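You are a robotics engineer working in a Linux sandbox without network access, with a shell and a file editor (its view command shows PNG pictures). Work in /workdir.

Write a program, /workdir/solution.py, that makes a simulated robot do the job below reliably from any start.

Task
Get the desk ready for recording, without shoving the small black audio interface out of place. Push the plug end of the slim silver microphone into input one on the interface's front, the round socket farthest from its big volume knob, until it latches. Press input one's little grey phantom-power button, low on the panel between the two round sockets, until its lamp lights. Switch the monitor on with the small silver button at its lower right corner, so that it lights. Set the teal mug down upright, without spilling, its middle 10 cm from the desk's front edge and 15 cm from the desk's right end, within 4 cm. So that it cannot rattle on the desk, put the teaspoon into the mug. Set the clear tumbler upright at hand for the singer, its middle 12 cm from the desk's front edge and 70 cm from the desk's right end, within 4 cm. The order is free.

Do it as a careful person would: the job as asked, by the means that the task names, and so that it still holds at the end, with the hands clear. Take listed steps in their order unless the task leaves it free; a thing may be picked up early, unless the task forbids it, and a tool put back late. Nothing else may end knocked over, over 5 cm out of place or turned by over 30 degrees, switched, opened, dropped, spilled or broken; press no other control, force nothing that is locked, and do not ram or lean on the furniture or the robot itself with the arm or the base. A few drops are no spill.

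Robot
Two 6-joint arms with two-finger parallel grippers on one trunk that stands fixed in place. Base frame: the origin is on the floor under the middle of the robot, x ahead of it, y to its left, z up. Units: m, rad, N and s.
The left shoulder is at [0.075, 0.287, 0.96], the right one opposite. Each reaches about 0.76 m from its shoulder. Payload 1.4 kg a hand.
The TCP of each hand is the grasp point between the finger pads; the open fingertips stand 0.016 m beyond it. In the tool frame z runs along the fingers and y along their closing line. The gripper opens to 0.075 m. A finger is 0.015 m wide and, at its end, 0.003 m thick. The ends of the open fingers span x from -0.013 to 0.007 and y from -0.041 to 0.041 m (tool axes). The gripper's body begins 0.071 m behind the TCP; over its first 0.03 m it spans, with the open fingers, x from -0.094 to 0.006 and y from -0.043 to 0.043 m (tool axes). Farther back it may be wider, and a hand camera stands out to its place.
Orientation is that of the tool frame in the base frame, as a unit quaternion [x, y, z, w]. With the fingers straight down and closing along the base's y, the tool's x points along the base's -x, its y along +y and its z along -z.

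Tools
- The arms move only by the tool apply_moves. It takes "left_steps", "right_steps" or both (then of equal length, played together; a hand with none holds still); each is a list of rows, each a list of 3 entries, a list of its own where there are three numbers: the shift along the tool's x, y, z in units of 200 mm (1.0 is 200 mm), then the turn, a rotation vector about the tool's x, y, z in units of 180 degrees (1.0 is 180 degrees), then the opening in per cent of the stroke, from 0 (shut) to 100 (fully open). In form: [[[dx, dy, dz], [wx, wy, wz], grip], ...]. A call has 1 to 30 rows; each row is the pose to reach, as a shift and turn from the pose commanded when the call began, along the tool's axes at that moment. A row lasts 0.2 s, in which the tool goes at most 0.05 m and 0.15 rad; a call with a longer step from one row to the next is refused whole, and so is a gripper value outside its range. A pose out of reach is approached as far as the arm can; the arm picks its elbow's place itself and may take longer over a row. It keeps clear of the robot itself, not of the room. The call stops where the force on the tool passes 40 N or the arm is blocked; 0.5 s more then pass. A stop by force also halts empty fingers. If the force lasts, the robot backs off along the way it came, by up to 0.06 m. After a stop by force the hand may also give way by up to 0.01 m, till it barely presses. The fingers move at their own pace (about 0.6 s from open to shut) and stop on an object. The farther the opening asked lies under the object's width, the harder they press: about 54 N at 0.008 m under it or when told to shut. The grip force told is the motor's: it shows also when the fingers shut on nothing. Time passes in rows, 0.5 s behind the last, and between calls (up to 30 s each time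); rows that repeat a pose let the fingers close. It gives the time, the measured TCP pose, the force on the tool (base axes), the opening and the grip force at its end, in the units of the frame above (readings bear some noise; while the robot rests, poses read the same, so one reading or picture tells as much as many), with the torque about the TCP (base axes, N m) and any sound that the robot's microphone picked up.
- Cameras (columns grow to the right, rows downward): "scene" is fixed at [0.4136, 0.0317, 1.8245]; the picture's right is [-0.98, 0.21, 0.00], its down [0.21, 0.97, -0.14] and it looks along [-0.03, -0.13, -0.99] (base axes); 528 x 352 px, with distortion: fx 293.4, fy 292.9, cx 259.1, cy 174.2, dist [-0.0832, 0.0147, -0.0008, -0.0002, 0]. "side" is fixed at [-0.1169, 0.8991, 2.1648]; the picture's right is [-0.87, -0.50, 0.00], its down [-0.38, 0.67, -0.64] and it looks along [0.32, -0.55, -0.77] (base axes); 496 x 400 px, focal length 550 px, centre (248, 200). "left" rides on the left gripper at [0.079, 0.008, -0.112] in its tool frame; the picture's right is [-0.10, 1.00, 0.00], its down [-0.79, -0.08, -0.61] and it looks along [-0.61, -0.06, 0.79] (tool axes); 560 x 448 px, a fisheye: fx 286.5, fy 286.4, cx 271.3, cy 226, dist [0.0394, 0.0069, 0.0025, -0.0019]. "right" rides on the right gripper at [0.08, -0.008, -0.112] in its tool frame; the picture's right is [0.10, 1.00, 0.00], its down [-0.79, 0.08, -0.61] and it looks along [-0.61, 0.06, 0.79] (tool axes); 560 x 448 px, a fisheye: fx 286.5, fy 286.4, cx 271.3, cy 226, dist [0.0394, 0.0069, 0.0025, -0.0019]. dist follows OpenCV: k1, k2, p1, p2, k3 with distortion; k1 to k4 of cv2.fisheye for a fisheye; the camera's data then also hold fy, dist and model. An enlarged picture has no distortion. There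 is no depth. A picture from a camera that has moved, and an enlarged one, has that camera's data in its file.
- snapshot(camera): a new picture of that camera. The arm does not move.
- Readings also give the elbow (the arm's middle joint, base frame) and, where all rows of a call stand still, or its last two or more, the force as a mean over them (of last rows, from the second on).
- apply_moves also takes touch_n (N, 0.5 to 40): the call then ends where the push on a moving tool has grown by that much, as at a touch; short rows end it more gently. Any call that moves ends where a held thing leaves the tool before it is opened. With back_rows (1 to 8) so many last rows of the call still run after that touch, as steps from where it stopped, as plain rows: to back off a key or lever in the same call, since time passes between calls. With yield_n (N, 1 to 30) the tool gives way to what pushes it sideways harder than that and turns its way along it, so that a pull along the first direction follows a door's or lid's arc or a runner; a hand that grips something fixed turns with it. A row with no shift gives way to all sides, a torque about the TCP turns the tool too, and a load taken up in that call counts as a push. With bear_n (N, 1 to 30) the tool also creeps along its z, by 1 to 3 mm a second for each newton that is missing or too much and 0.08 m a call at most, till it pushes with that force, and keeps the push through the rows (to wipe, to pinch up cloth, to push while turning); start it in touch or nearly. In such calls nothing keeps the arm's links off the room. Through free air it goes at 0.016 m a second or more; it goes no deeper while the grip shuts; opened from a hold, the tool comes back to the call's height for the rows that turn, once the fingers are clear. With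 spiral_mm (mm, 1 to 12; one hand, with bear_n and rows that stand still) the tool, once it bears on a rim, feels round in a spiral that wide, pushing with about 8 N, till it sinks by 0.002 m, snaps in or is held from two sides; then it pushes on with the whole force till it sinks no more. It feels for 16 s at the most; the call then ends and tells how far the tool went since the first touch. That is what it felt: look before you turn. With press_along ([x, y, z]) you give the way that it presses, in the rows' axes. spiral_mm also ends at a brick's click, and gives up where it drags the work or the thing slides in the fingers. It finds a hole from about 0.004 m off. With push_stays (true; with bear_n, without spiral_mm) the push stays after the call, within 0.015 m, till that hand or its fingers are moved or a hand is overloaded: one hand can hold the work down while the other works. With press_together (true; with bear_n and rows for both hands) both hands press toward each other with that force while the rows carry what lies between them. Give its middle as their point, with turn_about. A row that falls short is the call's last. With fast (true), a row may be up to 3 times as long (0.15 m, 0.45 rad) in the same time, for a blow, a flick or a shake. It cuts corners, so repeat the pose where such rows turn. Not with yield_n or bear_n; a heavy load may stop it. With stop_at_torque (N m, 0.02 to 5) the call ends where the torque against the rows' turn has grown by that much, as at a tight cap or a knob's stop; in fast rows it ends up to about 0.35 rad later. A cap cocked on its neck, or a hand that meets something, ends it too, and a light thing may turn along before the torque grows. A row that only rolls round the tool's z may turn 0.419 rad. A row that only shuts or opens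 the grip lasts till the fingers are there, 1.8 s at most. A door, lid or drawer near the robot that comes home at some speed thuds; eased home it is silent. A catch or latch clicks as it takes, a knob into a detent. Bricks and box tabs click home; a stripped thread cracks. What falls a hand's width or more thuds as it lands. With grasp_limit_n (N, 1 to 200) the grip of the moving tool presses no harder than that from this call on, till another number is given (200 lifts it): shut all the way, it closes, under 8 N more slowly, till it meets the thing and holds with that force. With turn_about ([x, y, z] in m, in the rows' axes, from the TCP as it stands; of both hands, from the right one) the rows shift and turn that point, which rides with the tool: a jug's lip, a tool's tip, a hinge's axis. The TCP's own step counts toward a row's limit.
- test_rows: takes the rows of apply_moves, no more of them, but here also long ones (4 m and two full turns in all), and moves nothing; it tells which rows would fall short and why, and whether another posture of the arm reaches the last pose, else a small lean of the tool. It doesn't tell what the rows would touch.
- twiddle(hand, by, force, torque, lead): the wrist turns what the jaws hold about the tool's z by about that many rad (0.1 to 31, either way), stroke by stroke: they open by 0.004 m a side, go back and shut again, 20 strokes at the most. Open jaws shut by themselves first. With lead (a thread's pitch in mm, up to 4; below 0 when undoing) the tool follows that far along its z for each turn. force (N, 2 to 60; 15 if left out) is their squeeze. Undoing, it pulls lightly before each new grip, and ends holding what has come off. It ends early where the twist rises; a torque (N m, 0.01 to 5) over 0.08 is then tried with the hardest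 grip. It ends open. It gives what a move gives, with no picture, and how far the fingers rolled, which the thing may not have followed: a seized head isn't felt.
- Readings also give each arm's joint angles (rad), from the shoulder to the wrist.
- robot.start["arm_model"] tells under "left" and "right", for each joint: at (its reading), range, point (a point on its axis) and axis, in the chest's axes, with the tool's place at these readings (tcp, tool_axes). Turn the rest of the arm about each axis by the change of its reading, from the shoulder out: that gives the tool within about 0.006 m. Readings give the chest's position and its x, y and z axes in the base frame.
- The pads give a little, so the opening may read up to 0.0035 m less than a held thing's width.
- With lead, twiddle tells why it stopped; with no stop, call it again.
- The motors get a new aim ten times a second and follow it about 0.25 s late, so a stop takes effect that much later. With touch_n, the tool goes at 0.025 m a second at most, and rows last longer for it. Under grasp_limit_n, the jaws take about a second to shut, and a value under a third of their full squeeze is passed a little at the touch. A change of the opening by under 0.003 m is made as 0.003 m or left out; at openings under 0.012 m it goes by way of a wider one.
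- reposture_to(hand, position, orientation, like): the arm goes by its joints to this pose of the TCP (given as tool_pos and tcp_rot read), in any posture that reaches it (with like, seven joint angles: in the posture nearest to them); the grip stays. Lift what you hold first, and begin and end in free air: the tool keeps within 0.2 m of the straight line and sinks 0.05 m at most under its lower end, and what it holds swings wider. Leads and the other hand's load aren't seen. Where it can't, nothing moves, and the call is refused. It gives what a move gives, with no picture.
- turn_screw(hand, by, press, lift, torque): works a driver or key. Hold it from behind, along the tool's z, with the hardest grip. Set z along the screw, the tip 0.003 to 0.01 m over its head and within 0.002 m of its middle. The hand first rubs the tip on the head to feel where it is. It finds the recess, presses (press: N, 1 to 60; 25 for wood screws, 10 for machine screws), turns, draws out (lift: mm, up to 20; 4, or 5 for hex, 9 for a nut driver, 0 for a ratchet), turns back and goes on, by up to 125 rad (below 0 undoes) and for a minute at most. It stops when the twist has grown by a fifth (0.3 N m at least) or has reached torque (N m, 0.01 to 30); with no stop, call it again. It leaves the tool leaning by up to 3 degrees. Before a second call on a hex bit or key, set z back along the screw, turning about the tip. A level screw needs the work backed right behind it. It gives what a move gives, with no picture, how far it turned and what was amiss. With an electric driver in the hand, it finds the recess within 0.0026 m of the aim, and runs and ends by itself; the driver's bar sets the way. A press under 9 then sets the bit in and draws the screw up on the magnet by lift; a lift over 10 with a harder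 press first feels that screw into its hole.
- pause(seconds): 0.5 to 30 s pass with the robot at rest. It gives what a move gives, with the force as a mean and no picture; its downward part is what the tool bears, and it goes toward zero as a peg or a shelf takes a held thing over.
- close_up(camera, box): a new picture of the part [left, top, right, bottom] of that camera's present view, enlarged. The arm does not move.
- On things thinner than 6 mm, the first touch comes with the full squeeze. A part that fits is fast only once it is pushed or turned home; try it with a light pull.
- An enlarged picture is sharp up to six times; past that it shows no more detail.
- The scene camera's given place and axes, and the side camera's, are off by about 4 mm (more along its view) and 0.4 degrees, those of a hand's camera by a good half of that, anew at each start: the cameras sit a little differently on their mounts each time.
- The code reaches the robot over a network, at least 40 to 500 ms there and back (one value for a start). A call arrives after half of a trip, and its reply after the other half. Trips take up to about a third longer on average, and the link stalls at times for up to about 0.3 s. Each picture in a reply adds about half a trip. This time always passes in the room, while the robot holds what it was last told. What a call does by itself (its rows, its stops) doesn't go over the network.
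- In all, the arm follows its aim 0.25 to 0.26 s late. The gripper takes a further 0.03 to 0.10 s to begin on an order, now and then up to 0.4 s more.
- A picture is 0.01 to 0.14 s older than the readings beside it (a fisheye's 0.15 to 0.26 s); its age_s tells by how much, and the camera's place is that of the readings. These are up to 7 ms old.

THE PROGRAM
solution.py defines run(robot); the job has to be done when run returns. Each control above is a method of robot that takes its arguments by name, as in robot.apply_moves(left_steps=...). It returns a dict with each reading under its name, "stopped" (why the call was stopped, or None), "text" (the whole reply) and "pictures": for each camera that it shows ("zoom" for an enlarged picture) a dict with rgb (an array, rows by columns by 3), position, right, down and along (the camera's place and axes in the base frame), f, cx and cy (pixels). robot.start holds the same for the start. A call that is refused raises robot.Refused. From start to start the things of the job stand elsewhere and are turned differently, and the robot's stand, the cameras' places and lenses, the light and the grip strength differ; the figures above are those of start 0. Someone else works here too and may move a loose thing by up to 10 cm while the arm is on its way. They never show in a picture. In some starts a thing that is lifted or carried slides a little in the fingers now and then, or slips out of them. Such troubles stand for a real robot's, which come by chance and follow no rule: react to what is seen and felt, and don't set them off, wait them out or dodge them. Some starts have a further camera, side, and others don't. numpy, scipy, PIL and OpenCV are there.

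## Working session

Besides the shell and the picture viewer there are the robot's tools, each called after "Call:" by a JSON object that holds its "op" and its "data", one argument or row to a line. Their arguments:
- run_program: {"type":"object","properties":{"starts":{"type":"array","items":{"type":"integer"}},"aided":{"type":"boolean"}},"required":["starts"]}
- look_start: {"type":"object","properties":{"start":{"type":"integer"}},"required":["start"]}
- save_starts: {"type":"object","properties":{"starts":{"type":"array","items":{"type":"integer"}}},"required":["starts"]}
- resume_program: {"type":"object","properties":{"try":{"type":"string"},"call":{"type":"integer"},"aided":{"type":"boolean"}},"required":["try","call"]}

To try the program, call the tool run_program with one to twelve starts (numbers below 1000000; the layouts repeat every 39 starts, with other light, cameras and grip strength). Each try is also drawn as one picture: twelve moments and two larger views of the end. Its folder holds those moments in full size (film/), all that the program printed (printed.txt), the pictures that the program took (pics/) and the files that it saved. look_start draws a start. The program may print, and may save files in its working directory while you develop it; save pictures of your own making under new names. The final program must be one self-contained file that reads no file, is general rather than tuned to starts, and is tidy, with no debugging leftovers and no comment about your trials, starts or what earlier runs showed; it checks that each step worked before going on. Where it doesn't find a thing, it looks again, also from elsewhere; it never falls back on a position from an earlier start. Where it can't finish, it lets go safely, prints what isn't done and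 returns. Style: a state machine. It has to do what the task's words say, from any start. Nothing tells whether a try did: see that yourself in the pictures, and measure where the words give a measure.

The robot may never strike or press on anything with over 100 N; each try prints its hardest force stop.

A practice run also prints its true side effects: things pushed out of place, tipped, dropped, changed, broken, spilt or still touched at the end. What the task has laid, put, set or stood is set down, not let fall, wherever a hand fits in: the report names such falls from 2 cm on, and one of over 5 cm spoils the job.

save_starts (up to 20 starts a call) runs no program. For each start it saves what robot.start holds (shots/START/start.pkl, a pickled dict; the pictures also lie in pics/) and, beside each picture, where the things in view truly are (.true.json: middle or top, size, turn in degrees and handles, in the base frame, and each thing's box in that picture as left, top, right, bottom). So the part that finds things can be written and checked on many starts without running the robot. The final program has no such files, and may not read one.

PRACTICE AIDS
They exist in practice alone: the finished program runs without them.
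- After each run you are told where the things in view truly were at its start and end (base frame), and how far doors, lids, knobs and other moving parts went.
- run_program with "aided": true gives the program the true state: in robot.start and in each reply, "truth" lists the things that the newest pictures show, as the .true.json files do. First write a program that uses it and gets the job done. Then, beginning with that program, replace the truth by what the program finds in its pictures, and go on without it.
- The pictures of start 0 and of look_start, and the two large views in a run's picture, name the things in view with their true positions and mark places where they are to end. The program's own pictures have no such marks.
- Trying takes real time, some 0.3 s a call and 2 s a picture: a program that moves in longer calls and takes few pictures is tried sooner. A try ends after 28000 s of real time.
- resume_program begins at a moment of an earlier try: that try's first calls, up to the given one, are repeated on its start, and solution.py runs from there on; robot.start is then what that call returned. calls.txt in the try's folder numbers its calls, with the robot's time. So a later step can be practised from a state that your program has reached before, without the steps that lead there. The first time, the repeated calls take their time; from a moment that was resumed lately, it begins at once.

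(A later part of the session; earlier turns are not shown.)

```bash
cd /workdir; cat src/10_geometry.py src/20_arm.py
```

```text
import re
from collections import Counter
from contextlib import suppress
from itertools import islice, product

import cv2
import numpy as np
from scipy.optimize import least_squares
from scipy.spatial.transform import Rotation

# ---------------------------------------------------------------- geometry

EX, EY, EZ = np.eye(3)
DEGREE = np.pi / 180
DESK_HEIGHT = 0.728


def unit(v):
    v = np.asarray(v, float)
    return v / np.maximum(np.linalg.norm(v, axis=-1, keepdims=True), 1e-12)


def turn(vector):
    """Rotation matrix of a rotation vector."""
    return cv2.Rodrigues(np.asarray(vector, float))[0]


def turn_of(matrix):
    """Rotation vector of a rotation matrix."""
    return Rotation.from_matrix(matrix).as_rotvec()


def squared_up(matrix):
    u, _, vt = np.linalg.svd(matrix)
    return u @ vt


def heading(angle):
    return np.array([np.cos(angle), np.sin(angle), 0.0])


def bearing(v):
    return float(np.arctan2(v[1], v[0]))


def wrap(angle):
    return (angle + np.pi) % (2 * np.pi) - np.pi


def flat_distance(a, b):
    return float(np.hypot(a[0] - b[0], a[1] - b[1]))


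def tool_turn(yaw, pitch, roll=0.0):
    """Fingers down, leant forward by pitch, swung by yaw and rolled about their length."""
    return turn(EZ * yaw) @ turn(-EY * pitch) @ np.diag([-1.0, 1.0, -1.0]) @ turn(EZ * roll)


class Pose:
    """A rigid transform: place p and axes R (as columns)."""

    def __init__(self, p, R):
        self.p, self.R = np.array(p, float), np.array(R, float)

    def __call__(self, points):
        return np.asarray(points, float) @ self.R.T + self.p

    def __matmul__(self, other):
        return Pose(self(other.p), self.R @ other.R)

    def inverse(self):
        return Pose(-self.p @ self.R, self.R.T)

    def shifted(self, shift):
        return Pose(self.p + shift, self.R)

    def nudged(self, change):
        """Shifted by change[:3] and turned about its own origin by change[3:], in outer axes."""
        return Pose(self.p + change[:3], turn(change[3:]) @ self.R)

    def toward(self, other, share):
        swing = turn_of(other.R @ self.R.T)
        return self.nudged(np.r_[other.p - self.p, swing] * share)

    def gap(self, other):
        """Distance and angle to another pose."""
        return np.linalg.norm(other.p - self.p), np.linalg.norm(turn_of(other.R @ self.R.T))


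class Picture:
    """A picture with its camera; place, if given, replaces the camera's stated place."""

    def __init__(self, data, place=None):
        axes = squared_up(np.array([data["right"], data["down"], data["along"]], float).T)
        self.pose = Pose(data["position"] if place is None else place, axes)
        self.rgb = np.ascontiguousarray(data["rgb"])
        self.size = np.array(self.rgb.shape[1::-1])
        self.focal = np.array([data["f"], data.get("fy", data["f"])], float)
        self.centre = np.array([data["cx"], data["cy"]], float) - 0.5
        self.model, self.dist = data.get("model"), data.get("dist")

    def _distort(self, q):
        if self.model == "fisheye":
            r = np.hypot(q[..., 0], q[..., 1]) + 1e-12
            t = np.arctan2(r, q[..., 2])
            bend = np.polyval(np.r_[self.dist[::-1], 1.0], np.minimum(t * t, 2.0))
            return q[..., :2] * (t * bend / r)[..., None]
        xy = q[..., :2] / np.maximum(q[..., 2:], 1e-3)
        if self.model is None:
            return xy
        k1, k2, p1, p2, k3 = self.dist
        x, y = xy[..., 0], xy[..., 1]
        r2 = np.minimum(x * x + y * y, 2.0)
        gain = 1 + r2 * (k1 + r2 * (k2 + r2 * k3))
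        return np.stack([x * gain + 2 * p1 * x * y + p2 * (r2 + 2 * x * x),
                         y * gain + 2 * p2 * x * y + p1 * (r2 + 2 * y * y)], -1)

    def pixel(self, points):
        q = (np.asarray(points, float) - self.pose.p) @ self.pose.R
        return self._distort(q) * self.focal + self.centre

    def ray(self, pixels):
        want = (np.asarray(pixels, float) - self.centre) / self.focal
        guess = want.copy()
        for _ in range(12):
            r = np.linalg.norm(guess, axis=-1, keepdims=True)
            if self.model == "fisheye":
                q = np.concatenate([guess * np.sinc(r / np.pi), np.cos(r)], -1)
            else:
                q = np.concatenate([guess, np.ones_like(r)], -1)
            guess = guess + want - self._distort(q)
        return unit(q) @ self.pose.R.T

    def on_plane(self, pixels, point, normal=EZ):
        rays = self.ray(pixels)
        return self.pose.p + rays * (np.dot(point - self.pose.p, normal) / (rays @ normal))[..., None]

    def holds(self, pixels, margin=1.0):
        return np.all((pixels >= margin) & (pixels <= self.size - 1 - margin), axis=-1)

    def sample(self, pixels, image=None):
        """The picture's values, or another layer's, at a 2-D array of pixels."""
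        pixels = np.asarray(pixels, np.float32)
        return cv2.remap(self.rgb if image is None else image, pixels[..., 0], pixels[..., 1],
                         cv2.INTER_LINEAR, borderMode=cv2.BORDER_REPLICATE)


# ---------------------------------------------------------------- arms

JOINTS = [0, 1, 3, 4, 5, 6]
STIFFNESS = np.array([80.0, 80.0, 80.0, 10.0, 10.0, 10.0])       # N m / rad
FRICTION_LAG = np.array([3.0, 13.0, 8.0, 6.0, 6.0, 4.0]) * 1e-3  # rad a sliding joint trails by
STROKE = 0.075
ROW_TIME = 0.2
TRAVEL_HEIGHT = DESK_HEIGHT + 0.15                # over all that stands on the desk's front part
TIP = np.array([0.0, 0.0, 0.016])                 # middle of the shut fingers' ends, in tool axes

# Points on the outside of one finger (y from its inner face) and of the rest of the hand, in tool axes.
BLADE = np.array([[5, 3, 16], [-5, 3, 16], [5, 5, 3], [-16, 5, 3], [5, 8, -9], [-28, 8, -9], [5, 15, -33],
                  [-22, 15, -33], [-50, 10, -33], [5, 30, -65], [-30, 30, -65], [-70, 10, -50], [-94, 10, -65]]) / 1000
HOUSING = np.array([[x, side * y, z] for side in (-1, 1) for x, y, z in (
    (10, 43, -75), (-44, 43, -75), (-97, 43, -75), (10, 15, -75), (-97, 15, -75), (-98, 20, -120),
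    (30, 8, -130), (55, 8, -130), (78, 20, -130), (90, 20, -115), (104, 20, -133),
    (-14, 20, -160), (-76, 20, -160), (-5, 40, -210), (-105, 40, -200), (-44, 62, -200))]) / 1000


class Setback(Exception):
    """A step did not work out; the state machine decides what comes next."""


def hand_shape(opening):
    finger = BLADE + [0, opening / 2, 0]
    return np.vstack([finger, finger * [1, -1, 1], HOUSING])


class Chain:
    """Forward and inverse kinematics of one arm."""

    def __init__(self, model, chest):
        self.rest = np.array(model["at"])[JOINTS]
        self.low, self.high = np.array(model["range"])[JOINTS].T
        self.points = chest(np.array(model["point"])[JOINTS])
        self.axes = unit(np.array(model["axis"])[JOINTS]) @ chest.R.T
        self.tool = chest @ Pose(model["tcp"], squared_up(np.array(model["tool_axes"]).T))
        self.base = self.points[0]

    def links(self, q):
        """The tool's pose, and a point on and the direction of each joint's axis."""
        R, t, points, axes = np.eye(3), np.zeros(3), [], []
        for point, axis, angle in zip(self.points, self.axes, q - self.rest):
            points.append(R @ point + t)
            axes.append(R @ axis)
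            R = R @ turn(axis * angle)
            t = points[-1] - R @ point
        return Pose(t, R) @ self.tool, np.array(points), np.array(axes)

    def forward(self, q):
        return self.links(q)[0]

    def give(self, q, force, at):
        """How far the joints' aims must lead for the tool to push with force at a point."""
        _, points, axes = self.links(q)
        return np.cross(axes, at - points) @ force / STIFFNESS

    def nearest(self, pose, seed=None, margin=0.0, lever=0.2):
        """The joint angles that come nearest to a pose, and by how much they miss it; lever (m) weighs the turn."""
        if seed is None:
            swing = (bearing(pose.p - self.base) - bearing(self.tool.p - self.base)) * self.axes[0, 2]
            seed = np.array([self.rest[0] + swing, 0.6, 1.5, 0.5, 1.57, 0.0])
        low, high = self.low + margin, self.high - margin
        q = np.clip(seed, low, high)
        for _ in range(40):
            tool, points, axes = self.links(q)
            miss = np.r_[pose.p - tool.p, lever * turn_of(pose.R @ tool.R.T)]
            jac = np.vstack([np.cross(axes, tool.p - points).T, lever * axes.T])
            for _ in range(2):
                step = np.linalg.solve(jac.T @ jac + 1e-5 * np.eye(6), jac.T @ miss)
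                jac[:, ((q <= low) & (step < 0)) | ((q >= high) & (step > 0))] = 0
            if np.abs(step).max() < 2e-5:
                break
            q = np.clip(q + step * min(1.0, 0.4 / np.abs(step).max()), low, high)
        return q, np.linalg.norm(miss)

    def solve(self, pose, seed=None, margin=0.0):
        """Joint angles for a pose, or None where the arm cannot take it."""
        q, miss = self.nearest(pose, seed, margin)
        return q if miss < 0.001 else None


class Arm:
    """One arm. It keeps track of the commanded pose, which the soft joints trail."""

    def __init__(self, rig, side):
        self.rig, self.side = rig, side
        self.sign = 1.0 if side == "left" else -1.0
        start = rig.reply
        chest = Pose(start["chest position"], squared_up(np.array(start["chest axes"]).T))
        self.chain = Chain(start["arm_model"][side], chest)
        self.aim = self.pose
        self.opening = self.width
        self.sliding = np.zeros(6)          # the way each joint last slid
        self.free_lead = np.zeros(6)        # the joints' lead when the hand last hung free
        self.pressing = False
        self.mount = self.pose.inverse() @ Picture(start["pictures"][side]).pose
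        self.rest_pose = Pose([0.0, self.sign * 0.62, 1.0], tool_turn(self.sign * 120 * DEGREE, 0))

    def reading(self, name):
        return self.rig.reply[f"{self.side}_{name}"]

    @property
    def pose(self):
        return Pose(self.reading("tool_pos"), Rotation.from_quat(self.reading("tcp_rot")).as_matrix())

    @property
    def width(self):
        return float(self.reading("gripper_width"))

    @property
    def holds(self):
        """Whether the fingers were told to shut and have something between them."""
        return self.opening == 0 and self.width > 0.0025

    @property
    def joints(self):
        read = np.array(self.reading("joint angles"))[JOINTS]
        solved = self.chain.solve(self.pose, read)
        return read if solved is None or np.abs(solved - read).max() > 0.02 else solved

    def outward(self, point):
        """The direction from the shoulder to a point, as an angle."""
        return bearing(point - self.chain.base)

    def meets_body(self, pose):
        """Whether the hand would come too near the shoulder, or the beam that bears both arms."""
        x, y, z = (pose(HOUSING) - self.chain.base).T
        shoulder = x ** 2 + y ** 2 + np.maximum(z - 0.06, 0) ** 2 < 0.08 ** 2
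        beam = (np.hypot(x - 0.01, z + 0.084) < 0.104) & (self.sign * y < 0.13)
        return bool(np.any(shoulder | beam))

    def reaches(self, *poses):
        """Whether the arm can take all these poses with some room left in every joint."""
        q = None
        for pose in poses:
            q = None if self.meets_body(pose) else self.chain.solve(pose, q, margin=0.07)
            if q is None:
                return False
        return True

    def solve(self, pose, seed=None):
        q = self.chain.solve(pose, self.joints if seed is None else seed)
        if q is None:
            q = self.chain.solve(pose)
        if q is None:
            raise Setback(f"the {self.side} arm cannot reach {np.round(pose.p, 2)}")
        return q

    def aimed_joints(self):
        return self.chain.nearest(self.aim, self.joints)[0]

    def lead(self):
        """How far the joints' aims lie ahead of the joints."""
        return self.aimed_joints() - self.joints

    def play(self, poses, **options):
        """Command one pose a row."""
        before = self.joints
        for first in range(0, len(poses), 30):
            chunk = poses[first:first + 30]
            back = self.aim.inverse()
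            grip = float(np.clip(100 * self.opening / STROKE, 0, 100))
            rows = [[(step.p / 0.2).tolist(), (turn_of(step.R) / np.pi).tolist(), grip]
                    for step in (back @ pose for pose in chunk)]
            reply = self.rig.call("apply_moves", **{f"{self.side}_steps": rows}, **options)
            short = re.search(r"out of reach.*?row (\d+)", reply["text"])
            self.aim = chunk[int(short[1]) - 1 if short else -1]
            if reply["stopped"]:
                for arm in self.rig.arms.values():
                    arm.aim, arm.pressing = arm.pose, False
            if reply["stopped"] or short:
                self.sliding = np.zeros(6)
                raise Setback(f"the {self.side} arm stopped early: {reply['stopped'] or 'out of reach'}")
        moved = self.joints - before
        self.sliding = np.where(np.abs(moved) > 0.003, np.sign(moved), self.sliding)

    def glide(self, *path, speed=0.15, spin=0.55, rest=0):
        """Straight lines from the commanded pose through these, easing in and out."""
        path = [self.aim, *path]
        times = [max(d / speed, a / spin) for d, a in (u.gap(v) for u, v in zip(path, path[1:]))]
        clock = np.r_[0.0, np.cumsum(np.maximum(times, 1e-6))]
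        ramp = 2 if clock[-1] > 3 * ROW_TIME else 0
        pace = np.convolve(np.ones(int(np.ceil(clock[-1] / ROW_TIME))), np.ones(ramp + 1))
        poses = []
        for place in np.interp(np.cumsum(pace) / pace.sum() * clock[-1], clock, np.arange(len(path))):
            i = min(int(place), len(path) - 2)
            poses.append(path[i].toward(path[i + 1], place - i))
        self.play(poses + poses[-1:] * rest)

    def joint_path(self, start, end):
        count = int(np.abs(end - start).max() / 0.08) + 1
        inner = self.chain.low + 0.003, self.chain.high - 0.003
        return [self.chain.forward(np.clip(start + (end - start) * (i + 1) / count, *inner)) for i in range(count)]

    def aim_joints(self, q, **pace):
        self.glide(*self.joint_path(self.aimed_joints(), q), **pace)

    def column(self, q, rise):
        """Joint angles on the way straight up; the wrist gives where it cannot keep its turn."""
        start, way = self.chain.forward(q), [q]
        for height in np.linspace(0, rise, int(rise / 0.02) + 2)[1:]:
            way.append(self.chain.nearest(start.shifted(height * EZ), way[-1], margin=0.01, lever=0.04)[0])
        return way

    def travel(self, goal, load=np.zeros((0, 3)), speed=0.22):
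        """Straight up, across above the things on the desk, and straight down; load is points in tool axes."""
        shape = np.vstack([hand_shape(self.opening), load])
        ends = self.aimed_joints(), self.solve(goal, self.chain.nearest(goal)[0])
        rises = [TRAVEL_HEIGHT - self.chain.forward(q)(shape)[:, 2].min() for q in ends]
        for extra in np.arange(0, 0.13, 0.03):
            up, down = (self.column(q, max(rise + extra, 0)) for q, rise in zip(ends, rises))
            across = self.joint_path(up[-1], down[-1])
            if all(pose(shape)[:, 2].min() > TRAVEL_HEIGHT - 0.01 and not self.meets_body(pose) for pose in across):
                break
        if rises[0] + extra > 0:
            self.glide(*map(self.chain.forward, up), speed=min(speed, 0.15))
        self.glide(*across, speed=speed)
        self.glide(*map(self.chain.forward, down[::-1]), speed=min(speed, 0.15), rest=1)

    def follow(self, path, **pace):
        """Take the hand itself along a path: the present lead, which bears any load, is kept."""
        q, lead, aims = self.joints, self.lead(), []
        for pose in path:
            q = self.solve(pose, q)
            aims.append(self.chain.forward(np.clip(q + lead, self.chain.low + 0.003, self.chain.high - 0.003)))
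        self.glide(*aims, **pace)

    def step_to(self, pose, speed=0.05, spin=0.4):
        """A short, exact move: the present lead is kept, and friction is allowed for."""
        q = self.joints
        target = self.solve(pose, q)
        way = np.where(np.abs(target - q) > 0.002, np.sign(target - q), self.sliding)
        aim = target + self.lead() + (way - self.sliding) * FRICTION_LAG
        aim = np.clip(aim, self.chain.low + 0.003, self.chain.high - 0.003)
        self.glide(self.chain.forward(aim), speed=speed, spin=spin, rest=1)
        self.sliding = way

    def run_up(self, pose, back):
        """Come to a pose from so far back with all joints sliding, so that friction errs the same each time."""
        q = self.solve(pose)
        way = q - self.solve(pose.shifted(back), q)
        way = np.sign(way) * np.maximum(np.abs(way), 0.012 + 2 * FRICTION_LAG)
        self.glide(self.chain.forward(q + self.free_lead - way), speed=0.06, rest=1)
        self.play([self.chain.forward(q + self.free_lead - way * max(1 - row / 7, 0)) for row in range(1, 9)])

    def poise(self):
        """Note the lead that the hand needs while it touches nothing."""
        self.free_lead = self.lead()

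    def lean(self, force, at, pose=None, speed=0.04):
        """Aim the joints past a pose, or past where they are, so that the tool pushes with force at a point."""
        q = self.joints if pose is None else self.solve(pose)
        self.pressing = bool(np.any(force))
        self.aim_joints(q + self.free_lead + self.chain.give(self.joints, force, at), speed=speed, spin=0.25, rest=2)

    def relax(self):
        self.lean(np.zeros(3), self.pose.p)

    def touch_down(self, depth, step=0.003):
        """Sink until the hand stays behind its command, as it does on something solid."""
        start, height = self.aim, self.pose.p[2]
        self.poise()
        for sunk in np.arange(step, depth + step, step):
            self.glide(start.shifted(-sunk * EZ), speed=0.03, rest=1)
            if self.pose.p[2] - (height - sunk) > 0.004:
                return
        raise Setback(f"the {self.side} hand felt nothing under it")

    def grip(self, opening, **options):
        self.opening = opening
        self.play([self.aim] * 2, **options)

    def park(self):
        """Wait beside the desk, out of the cameras' way, with the commanded pose known anew."""
        if self.aim.gap(self.rest_pose)[0] > 0.001:
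            self.opening = max(self.opening, 0.02)
            self.travel(self.rest_pose)
            self.settle_at(self.rest_pose)

    def settle_at(self, pose):
        orientation = Rotation.from_matrix(pose.R).as_quat()
        self.rig.call("reposture_to", hand=self.side, position=pose.p.tolist(), orientation=orientation.tolist())
        self.aim = pose


class Rig:
    """The robot: its last readings, what it has heard, both arms and the cameras."""

    def __init__(self, robot):
        self.robot, self.reply, self.heard = robot, robot.start, ""
        self.left, self.right = Arm(self, "left"), Arm(self, "right")
        self.arms = {"left": self.left, "right": self.right}

    def call(self, name, **arguments):
        try:
            reply = getattr(self.robot, name)(**arguments)
        except self.robot.Refused as refusal:
            raise Setback(f"{name} was refused: {refusal}") from None
        if "left_tool_pos" in reply:
            self.reply = reply
        self.heard += f"{reply.get('heard', '')} "
        return reply

    def lens(self, camera):
        """A camera as it stands now, for working out where things will show."""
        lens = Picture(self.robot.start["pictures"][camera])
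        if camera in self.arms:
            lens.pose = self.arms[camera].pose @ self.arms[camera].mount
        return lens

    def _picture(self, camera, data):
        return Picture(data, self.lens(camera).pose.p if camera in self.arms else None)

    def snapshot(self, camera):
        return self._picture(camera, self.call("snapshot", camera=camera)["pictures"][camera])

    def close_up(self, camera, points, radius=0.0):
        """An enlarged picture that takes in these points and so much room around them."""
        lens = self.lens(camera)
        around = np.vstack([lens.pose.R.T[:2], -lens.pose.R.T[:2]]) * radius
        pixels = lens.pixel(np.reshape(points, (-1, 1, 3)) + around).reshape(-1, 2)
        low, high = np.maximum(pixels.min(0), 0), np.minimum(pixels.max(0), lens.size)
        if np.any(high - low < 8):
            raise Setback(f"the {camera} camera does not cover {np.round(np.mean(np.atleast_2d(points), 0), 2)}")
        box = [int(v) for v in np.r_[np.floor(low), np.ceil(high)]]
        return self._picture(camera, self.call("close_up", camera=camera, box=box)["pictures"]["zoom"])
```

```bash
cd /workdir; cat src/30_faces.py src/32_fingers.py src/34_outlines.py
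```

```text
# ---------------------------------------------------------------- flat faces with controls
# A face's axes: x to the right, y up, z out of it. Its marks are given in millimetres.

GRAIN = 5.0                                       # pixels a millimetre in a mark's stamp


def lattice(half_width, half_height, grain):
    """Millimetre coordinates of a patch's pixels, top row first."""
    x, y = (np.arange(-round(h * grain), round(h * grain) + 1) / grain for h in (half_width, half_height))
    return np.meshgrid(x, -y)


def flattened(picture, plane, half_width, half_height, grain, layer=None):
    """What the picture shows on a plane's x-y axes, and where it shows anything."""
    x, y = lattice(half_width, half_height, grain)
    pixels = picture.pixel(plane(np.stack([x, y, 0 * x], -1) / 1000))
    return picture.sample(pixels, layer), picture.holds(pixels)


def best_match(image, stamp):
    """Score of a stamp's best place in an image, and that place (right, up) from the middle."""
    scores = cv2.matchTemplate(image, stamp, cv2.TM_CCOEFF_NORMED)
    _, score, _, (col, row) = cv2.minMaxLoc(scores)
    if not (0 < row < scores.shape[0] - 1 and 0 < col < scores.shape[1] - 1):
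        return 0.0, np.zeros(2)
    across, down = scores[row, col - 1:col + 2], scores[row - 1:row + 2, col]
    fine = [0.5 * (s[0] - s[2]) / min(s[0] - 2 * s[1] + s[2], -1e-6) for s in (across, down)]
    return score, (np.array([col, row]) + fine - (np.array(scores.shape[::-1]) - 1) / 2) * [1, -1]


def lettering(text, width, height):
    ink = cv2.putText(np.zeros((90, 500), np.uint8), text, (10, 60), cv2.FONT_HERSHEY_SIMPLEX, 1.5, 255, 7)
    left, top, w, h = cv2.boundingRect(ink)
    x, y = lattice(width / 2 + 1, height / 2 + 1, GRAIN)
    cols, rows = left + (w - 1) * (0.5 + x / width), top + (h - 1) * (0.5 - y / height)
    soft = cv2.GaussianBlur(ink.astype(np.float32) / 255, (0, 0), 3.0)
    return cv2.remap(soft, cols.astype(np.float32), rows.astype(np.float32), cv2.INTER_LINEAR)


def drawn(half_width, half_height, shade, grain=GRAIN):
    """A stamp from a function of x and y."""
    shape = lattice(half_width, half_height, grain)[0].shape
    x, y = ((np.arange(3 * n) - (3 * n - 1) / 2) / (3 * grain) for n in shape[::-1])
    fine = cv2.GaussianBlur(shade(*np.meshgrid(x, -y)).astype(np.float32), (0, 0), 3.0)
    return cv2.resize(fine, shape[::-1], interpolation=cv2.INTER_AREA)


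def block(x, y, width, height):
    return (np.abs(x) < width / 2) & (np.abs(y) < height / 2)


class Face:
    """Finds a flat face by its marks. Subclasses give name, marks, enough (of them), middle, sketch and ink."""

    SKETCH_GRAIN = 1.5

    def roughly(self, picture, guess, reach, scales):
        """Slide, spin and scale the face's sketch over the picture; the likeliest poses, best first."""
        grain, middle = self.SKETCH_GRAIN, np.array(self.middle) / 1000
        half = np.array(self.sketch.shape[::-1]) / 2 / grain + reach
        flat, seen = flattened(picture, guess.shifted(guess.R @ middle), *half, grain)
        ink = cv2.GaussianBlur(self.ink(flat).astype(np.float32) * seen, (0, 0), 1.2)
        ink += 4 * (np.indices(ink.shape).sum(0) % 2)          # keeps blank parts from matching anything
        centre, trials = (np.array(ink.shape[::-1]) - 1) / 2, []
        for spin in range(-9, 10, 3):
            for scale in scales:
                warp = cv2.getRotationMatrix2D(tuple(centre), -spin, 1 / scale)
                score, place = best_match(cv2.warpAffine(ink, warp, ink.shape[::-1], borderMode=cv2.BORDER_REFLECT), self.sketch)
                trials.append((score, np.radians(spin), scale, *place))
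        for _, spin, scale, right, up in sorted(trials, reverse=True)[:6]:
            R = guess.R @ turn(EZ * spin)
            apparent = guess(middle) + R @ [right, up, 0] * scale / grain / 1000
            yield Pose(picture.pose.p + (apparent - picture.pose.p) / scale - R @ middle, R)

    def sightings(self, picture, pose, reach):
        """The marks that the picture shows near where they should be, with their pixels."""
        grey = np.sqrt(picture.rgb.min(2).astype(np.float32))
        found = {}
        for name, (place, stamp) in self.marks.items():
            plane = Pose(pose(np.array(place) / 1000), pose.R)
            half = (np.array(stamp.shape[::-1]) - 1) / 2 / GRAIN + reach
            patch, seen = flattened(picture, plane, *half, GRAIN, grey)
            score, offset = best_match(patch, stamp)
            if score > 0.62 and seen.mean() > 0.9 and patch.std() > 0.4:
                found[name] = picture.pixel(plane(np.r_[offset / GRAIN / 1000, 0]))
        return found

    def exactly(self, picture, pose, axes, play):
        """Refine a pose that is good to a few millimetres; None if the marks do not bear it out."""
        for reach in (4.0, 2.0, 1.2):
            found = self.sightings(picture, pose, reach)
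            if len(found) < self.enough:
                return None
            places = np.array([self.marks[name][0] for name in found]) / 1000
            pixels = np.array(list(found.values()))
            per_mm = picture.focal[0] / np.linalg.norm(pose.p - picture.pose.p) / 1000

            def misses(change):
                moved = pose.nudged(change)
                off = (picture.pixel(moved(places)) - pixels) / max(0.1 * per_mm, 0.3)
                return np.r_[off.ravel(), turn_of(moved.R @ axes.T) / play]

            change = least_squares(misses, np.zeros(6), x_scale=[1e-3] * 3 + [0.02] * 3, loss="soft_l1").x
            good = np.linalg.norm(misses(change)[:-3].reshape(-1, 2), axis=1) < 4
            pose = pose.nudged(change)
        return pose if good.sum() >= self.enough and np.ptp(places[good, 0]) > 0.03 else None

    def find(self, picture, guess, reach=25, spread=0.15, play=0.05):
        """The face's pose; the guess may be off by reach (mm), spread (of its distance) and play (rad)."""
        scales = np.exp(np.linspace(-spread, spread, 2 * int(np.ceil(spread / 0.07)) + 1))
        for rough in self.roughly(picture, guess, reach, scales):
            pose = self.exactly(picture, rough, guess.R, play)
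            if pose is not None:
                return pose
        raise Setback(f"{self.name} is not in sight")


class Panel(Face):
    """The interface's front. The origin is the middle of socket one."""

    name = "the interface's panel"
    middle, extent, enough = (40, 0, 0), 0.055, 4
    button = np.array([0.0210, -0.0093, 0.0024])
    rim = np.array([0.0, 0.0, 0.0011])

    def __init__(self):
        self.marks = {"maker": ((83.78, -13.73, 0), lettering("Ampelvo", 18.0, 4.0)),
                      "mix": ((82.83, -4.28, 0), lettering("MIX", 6.6, 2.6))}
        for number, a in ((1, 0.0), (2, 43.0)):
            self.marks.update({
                f"mic {number}": ((a - 7.44, -16.32, 0), lettering("MIC", 7.1, 2.7)),
                f"line {number}": ((a + 4.86, -16.35, 0), lettering(f"LINE {number}", 11.2, 2.7)),
                f"volts {number}": ((a + 19.72, -16.39, 0), lettering("48V", 6.7, 2.7)),
                f"gain {number}": ((a + 19.83, 17.03, 0), lettering("GAIN", 8.0, 2.6)),
                f"button {number}": ((a + 21.04, -9.33, 2.4), drawn(5.5, 4, lambda x, y: block(x, y, 8, 5))),
                f"tab {number}": ((a + 0.08, 16.28, 5.7), drawn(6, 5, lambda x, y: block(x, y, 8.6, 7))),
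                f"socket {number}": ((a, 3.0, 1.1), drawn(10, 7, lambda x, y: np.hypot(x, y + 3) > 8.8))})
        self.sketch = drawn(60, 21, self.print_at, self.SKETCH_GRAIN)

    def print_at(self, x, y):
        flat = [(place, np.array(stamp.shape[::-1]) / GRAIN - 2.5) for place, stamp in self.marks.values()
                if place[2] == 0 or place[2] == 1000 * self.button[2]]
        return sum(block(x + self.middle[0] - place[0], y - place[1], *size) for place, size in flat)

    @staticmethod
    def ink(flat):
        return cv2.morphologyEx(flat.min(2), cv2.MORPH_TOPHAT, np.ones((11, 11), np.uint8))


class Bezel(Face):
    """The right end of the monitor's pale lower rim. The origin is the foot of its button."""

    name = "the monitor's button"
    middle, extent, enough = (5, 0, 0), 0.042, 3
    button = np.array([0.0, 0.0, 0.0028])
    lamp = np.array([-0.0233, -0.0008, 0.0])

    def __init__(self):
        self.marks = {"button": ((0, 0, 1.7), drawn(7.5, 5, lambda x, y: ~block(x, y, 10.4, 6.8))),
                      "lamp": ((-23.3, -0.8, 0), drawn(3.5, 3.5, lambda x, y: np.hypot(x, y) > 1.5)),
                      "upper corner": ((41.76, 5.9, 0), drawn(2, 2, lambda x, y: (x < 0) & (y < 0))),
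                      "lower corner": ((41.76, -6.1, 0), drawn(2, 2, lambda x, y: (x < 0) & (y > 0)))}
        self.sketch = drawn(44, 12, self.shade_at, self.SKETCH_GRAIN)

    def shade_at(self, x, y):
        x = x + self.middle[0]
        return ((x < 42) & (np.abs(y) < 6)) - 0.8 * block(x, y, 11, 7) - 0.8 * (np.hypot(x + 23, y + 1) < 1.5)

    @staticmethod
    def ink(flat):
        return flat.min(2)

    def lit(self, picture, pose):
        """Whether the lamp is nearly as bright as the pale rim beside it."""
        lamp, beside = (flattened(picture, pose.shifted(pose.R @ (self.lamp + [x, 0, 0])), 0.7, 0.7, GRAIN)[0]
                        for x in (0.0, 0.006))
        note("lamp", lamp.mean((0, 1)), beside.mean((0, 1)))
        return bool(lamp[..., 1].mean() > 0.7 * beside[..., 1].mean())


PANEL, BEZEL = Panel(), Bezel()


# ---------------------------------------------------------------- fingers

FINGER = np.array([[x, y, z] for z, xs, ys in ((16, (-5, 4.5), (0.4, 3.3)), (-9, (-28, 5.2), (0.4, 7.6)))
                   for x in xs for y in ys]) / 1000          # the end of one finger, from its inner face


def facing(picture, point, across):
    """A plane through a point that faces the camera."""
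    z = unit(picture.pose.p - point)
    x = unit(across - z * (z @ across))
    return Pose(point, np.c_[x, np.cross(z, x), z])


def camera_offset(picture, tool, width):
    """How far the hand's camera sits from its stated place (tool axes), by where the fingertips show."""
    grain, places, rays = 4.0, [], []
    rgb = picture.rgb.astype(np.float32)
    layers = [np.sqrt(rgb.sum(2)), (rgb[..., 0] - rgb[..., 2]) / (rgb.sum(2) + 30)]
    for side in (-1, 1):
        corners = tool((FINGER + [0, width / 2, 0]) * [1, side, 1])
        plane = facing(picture, tool([0.005, side * (width / 2 + 0.0014), 0.013]), tool.R[:, 1])
        shadow = plane.inverse()(picture.on_plane(picture.pixel(corners), plane.p, plane.R[:, 2]))
        hull = cv2.convexHull((shadow[:, :2] * 1000).astype(np.float32), clockwise=False)[:, 0]
        edges = list(zip(hull, np.roll(hull, -1, 0) - hull))
        stamp = drawn(7, 5, lambda x, y: ~np.all([d[0] * (y - a[1]) > d[1] * (x - a[0]) for a, d in edges], 0), grain)
        score, offset = max((best_match(flattened(picture, plane, 15, 13, grain, layer)[0], stamp)
                             for layer in layers), key=lambda match: match[0])
        if score < 0.88:
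            return None
        places.append(plane.p)
        rays.append(picture.ray(picture.pixel(plane(np.r_[offset / grain / 1000, 0]))))
    across = [np.eye(3) - np.outer(ray, ray) for ray in rays]
    camera = np.linalg.solve(sum(across), sum(m @ p for m, p in zip(across, places)))
    offset = (camera - picture.pose.p) @ tool.R
    return offset if np.linalg.norm(offset) < 0.012 else None


# ---------------------------------------------------------------- things known by their outlines
# An edge is (points, way across it, what changes that way), in the thing's own axes.

ANY = np.zeros(3)
BRIGHTER, WARMER, PALER = np.eye(3)


def tints(rgb):
    """Brightness, orange as against grey, and white as against any colour."""
    rgb = rgb.astype(np.float32)
    total = rgb.sum(-1) + 45
    return np.stack([np.log(total), 4 * (rgb[..., 0] - rgb[..., 2]) / total, np.log(rgb.min(-1) + 15)], -1)


def trace(picture, guess, edges_of, play, reaches):
    """Pull a thing's edges onto those in the picture.

    play holds how far the guess may be off along and about the thing's own axes; reaches (m) how far
    edges are sought in each round. Gives the pose and the share of the edges that lie on the picture's.
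    """
    layers = cv2.GaussianBlur(tints(picture.rgb), (0, 0), 0.7)
    pose, share, play = guess, 0.0, np.asarray(play, float)
    for reach in reaches:
        edges = edges_of(pose.inverse()(picture.pose.p))
        points = np.vstack([line for line, _, _ in edges])
        along = np.vstack([unit(np.gradient(line, axis=0)) for line, _, _ in edges])
        across = np.vstack([np.broadcast_to(way, line.shape) for line, way, _ in edges])
        sense = np.vstack([np.broadcast_to(change, line.shape) for line, _, change in edges])
        pixels = picture.pixel(pose(points))
        tangent = unit(picture.pixel(pose(points + 1e-4 * along)) - pixels)
        normal = tangent[:, ::-1] * [1, -1]
        normal *= np.sign(np.sum(normal * (picture.pixel(pose(points + 1e-4 * across)) - pixels), 1))[:, None]
        per_m = picture.focal[0] / np.median(np.linalg.norm(pose(points) - picture.pose.p, axis=1))
        span = max(int(reach * per_m), 3)
        steps = np.arange(-span - 1, span + 2)
        line = pixels[:, None] + normal[:, None] * steps[:, None]
        profile = sum(picture.sample(line + side * tangent[:, None], layers) for side in (-3, -1.5, 0, 1.5, 3)) / 5
        slope = profile[:, 2:] - profile[:, :-2]
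        strength = np.where(sense.any(1)[:, None], np.einsum("nsc,nc->ns", slope, sense), np.linalg.norm(slope, axis=2))
        best = np.argmax(strength * (1 - 0.4 * (steps[1:-1] / span) ** 2), 1).clip(1, 2 * span - 1)
        before, peak, after = (strength[np.arange(len(best)), best + k] for k in (-1, 0, 1))
        offset = best - span + np.clip(0.5 * (before - after) / np.minimum(before - 2 * peak + after, -1e-6), -1, 1)
        seen = picture.holds(pixels, 2)
        use = seen & (peak > 0.04)
        if use.sum() < 12:
            return guess, 0.0
        found, blur = pixels + normal * offset[:, None], max(0.5, span / 6)

        def placed(change):
            return guess @ Pose(change[:3], turn(change[3:]))

        def misses(scaled):
            off = np.sum((picture.pixel(placed(scaled * play)(points[use])) - found[use]) * normal[use], 1)
            return np.r_[np.sign(off) * np.sqrt(np.log1p((off / blur) ** 2)) / 2, scaled]

        now = guess.inverse() @ pose
        pose = placed(least_squares(misses, np.r_[now.p, turn_of(now.R)] / play, max_nfev=15).x * play)
        off = np.abs(np.sum((picture.pixel(pose(points)) - found) * normal, 1))
        share = np.sum(use & (off < max(1.2, 0.0006 * per_m))) / max(seen.sum(), 0.6 * len(seen))
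    return pose, share


def arc(radius, first, last, count):
    """Points of a circle about the z axis, and their outward directions."""
    angles = np.linspace(first, last, count)
    out = np.stack([np.cos(angles), np.sin(angles), 0 * angles], 1)
    return out * radius, out


def flanks(eye, heights, radii):
    """The two lines where a body of revolution about z turns away from the eye."""
    distance = np.hypot(eye[0], eye[1])
    slope = np.gradient(radii, heights)
    half = np.arccos(np.clip((radii + slope * (eye[2] - heights)) / distance, -1, 1))
    for side in (-1, 1):
        angles = bearing(eye) + side * half
        out = np.stack([np.cos(angles), np.sin(angles), 0 * angles], 1)
        yield out * radii[:, None] + np.outer(heights, EZ), out
```

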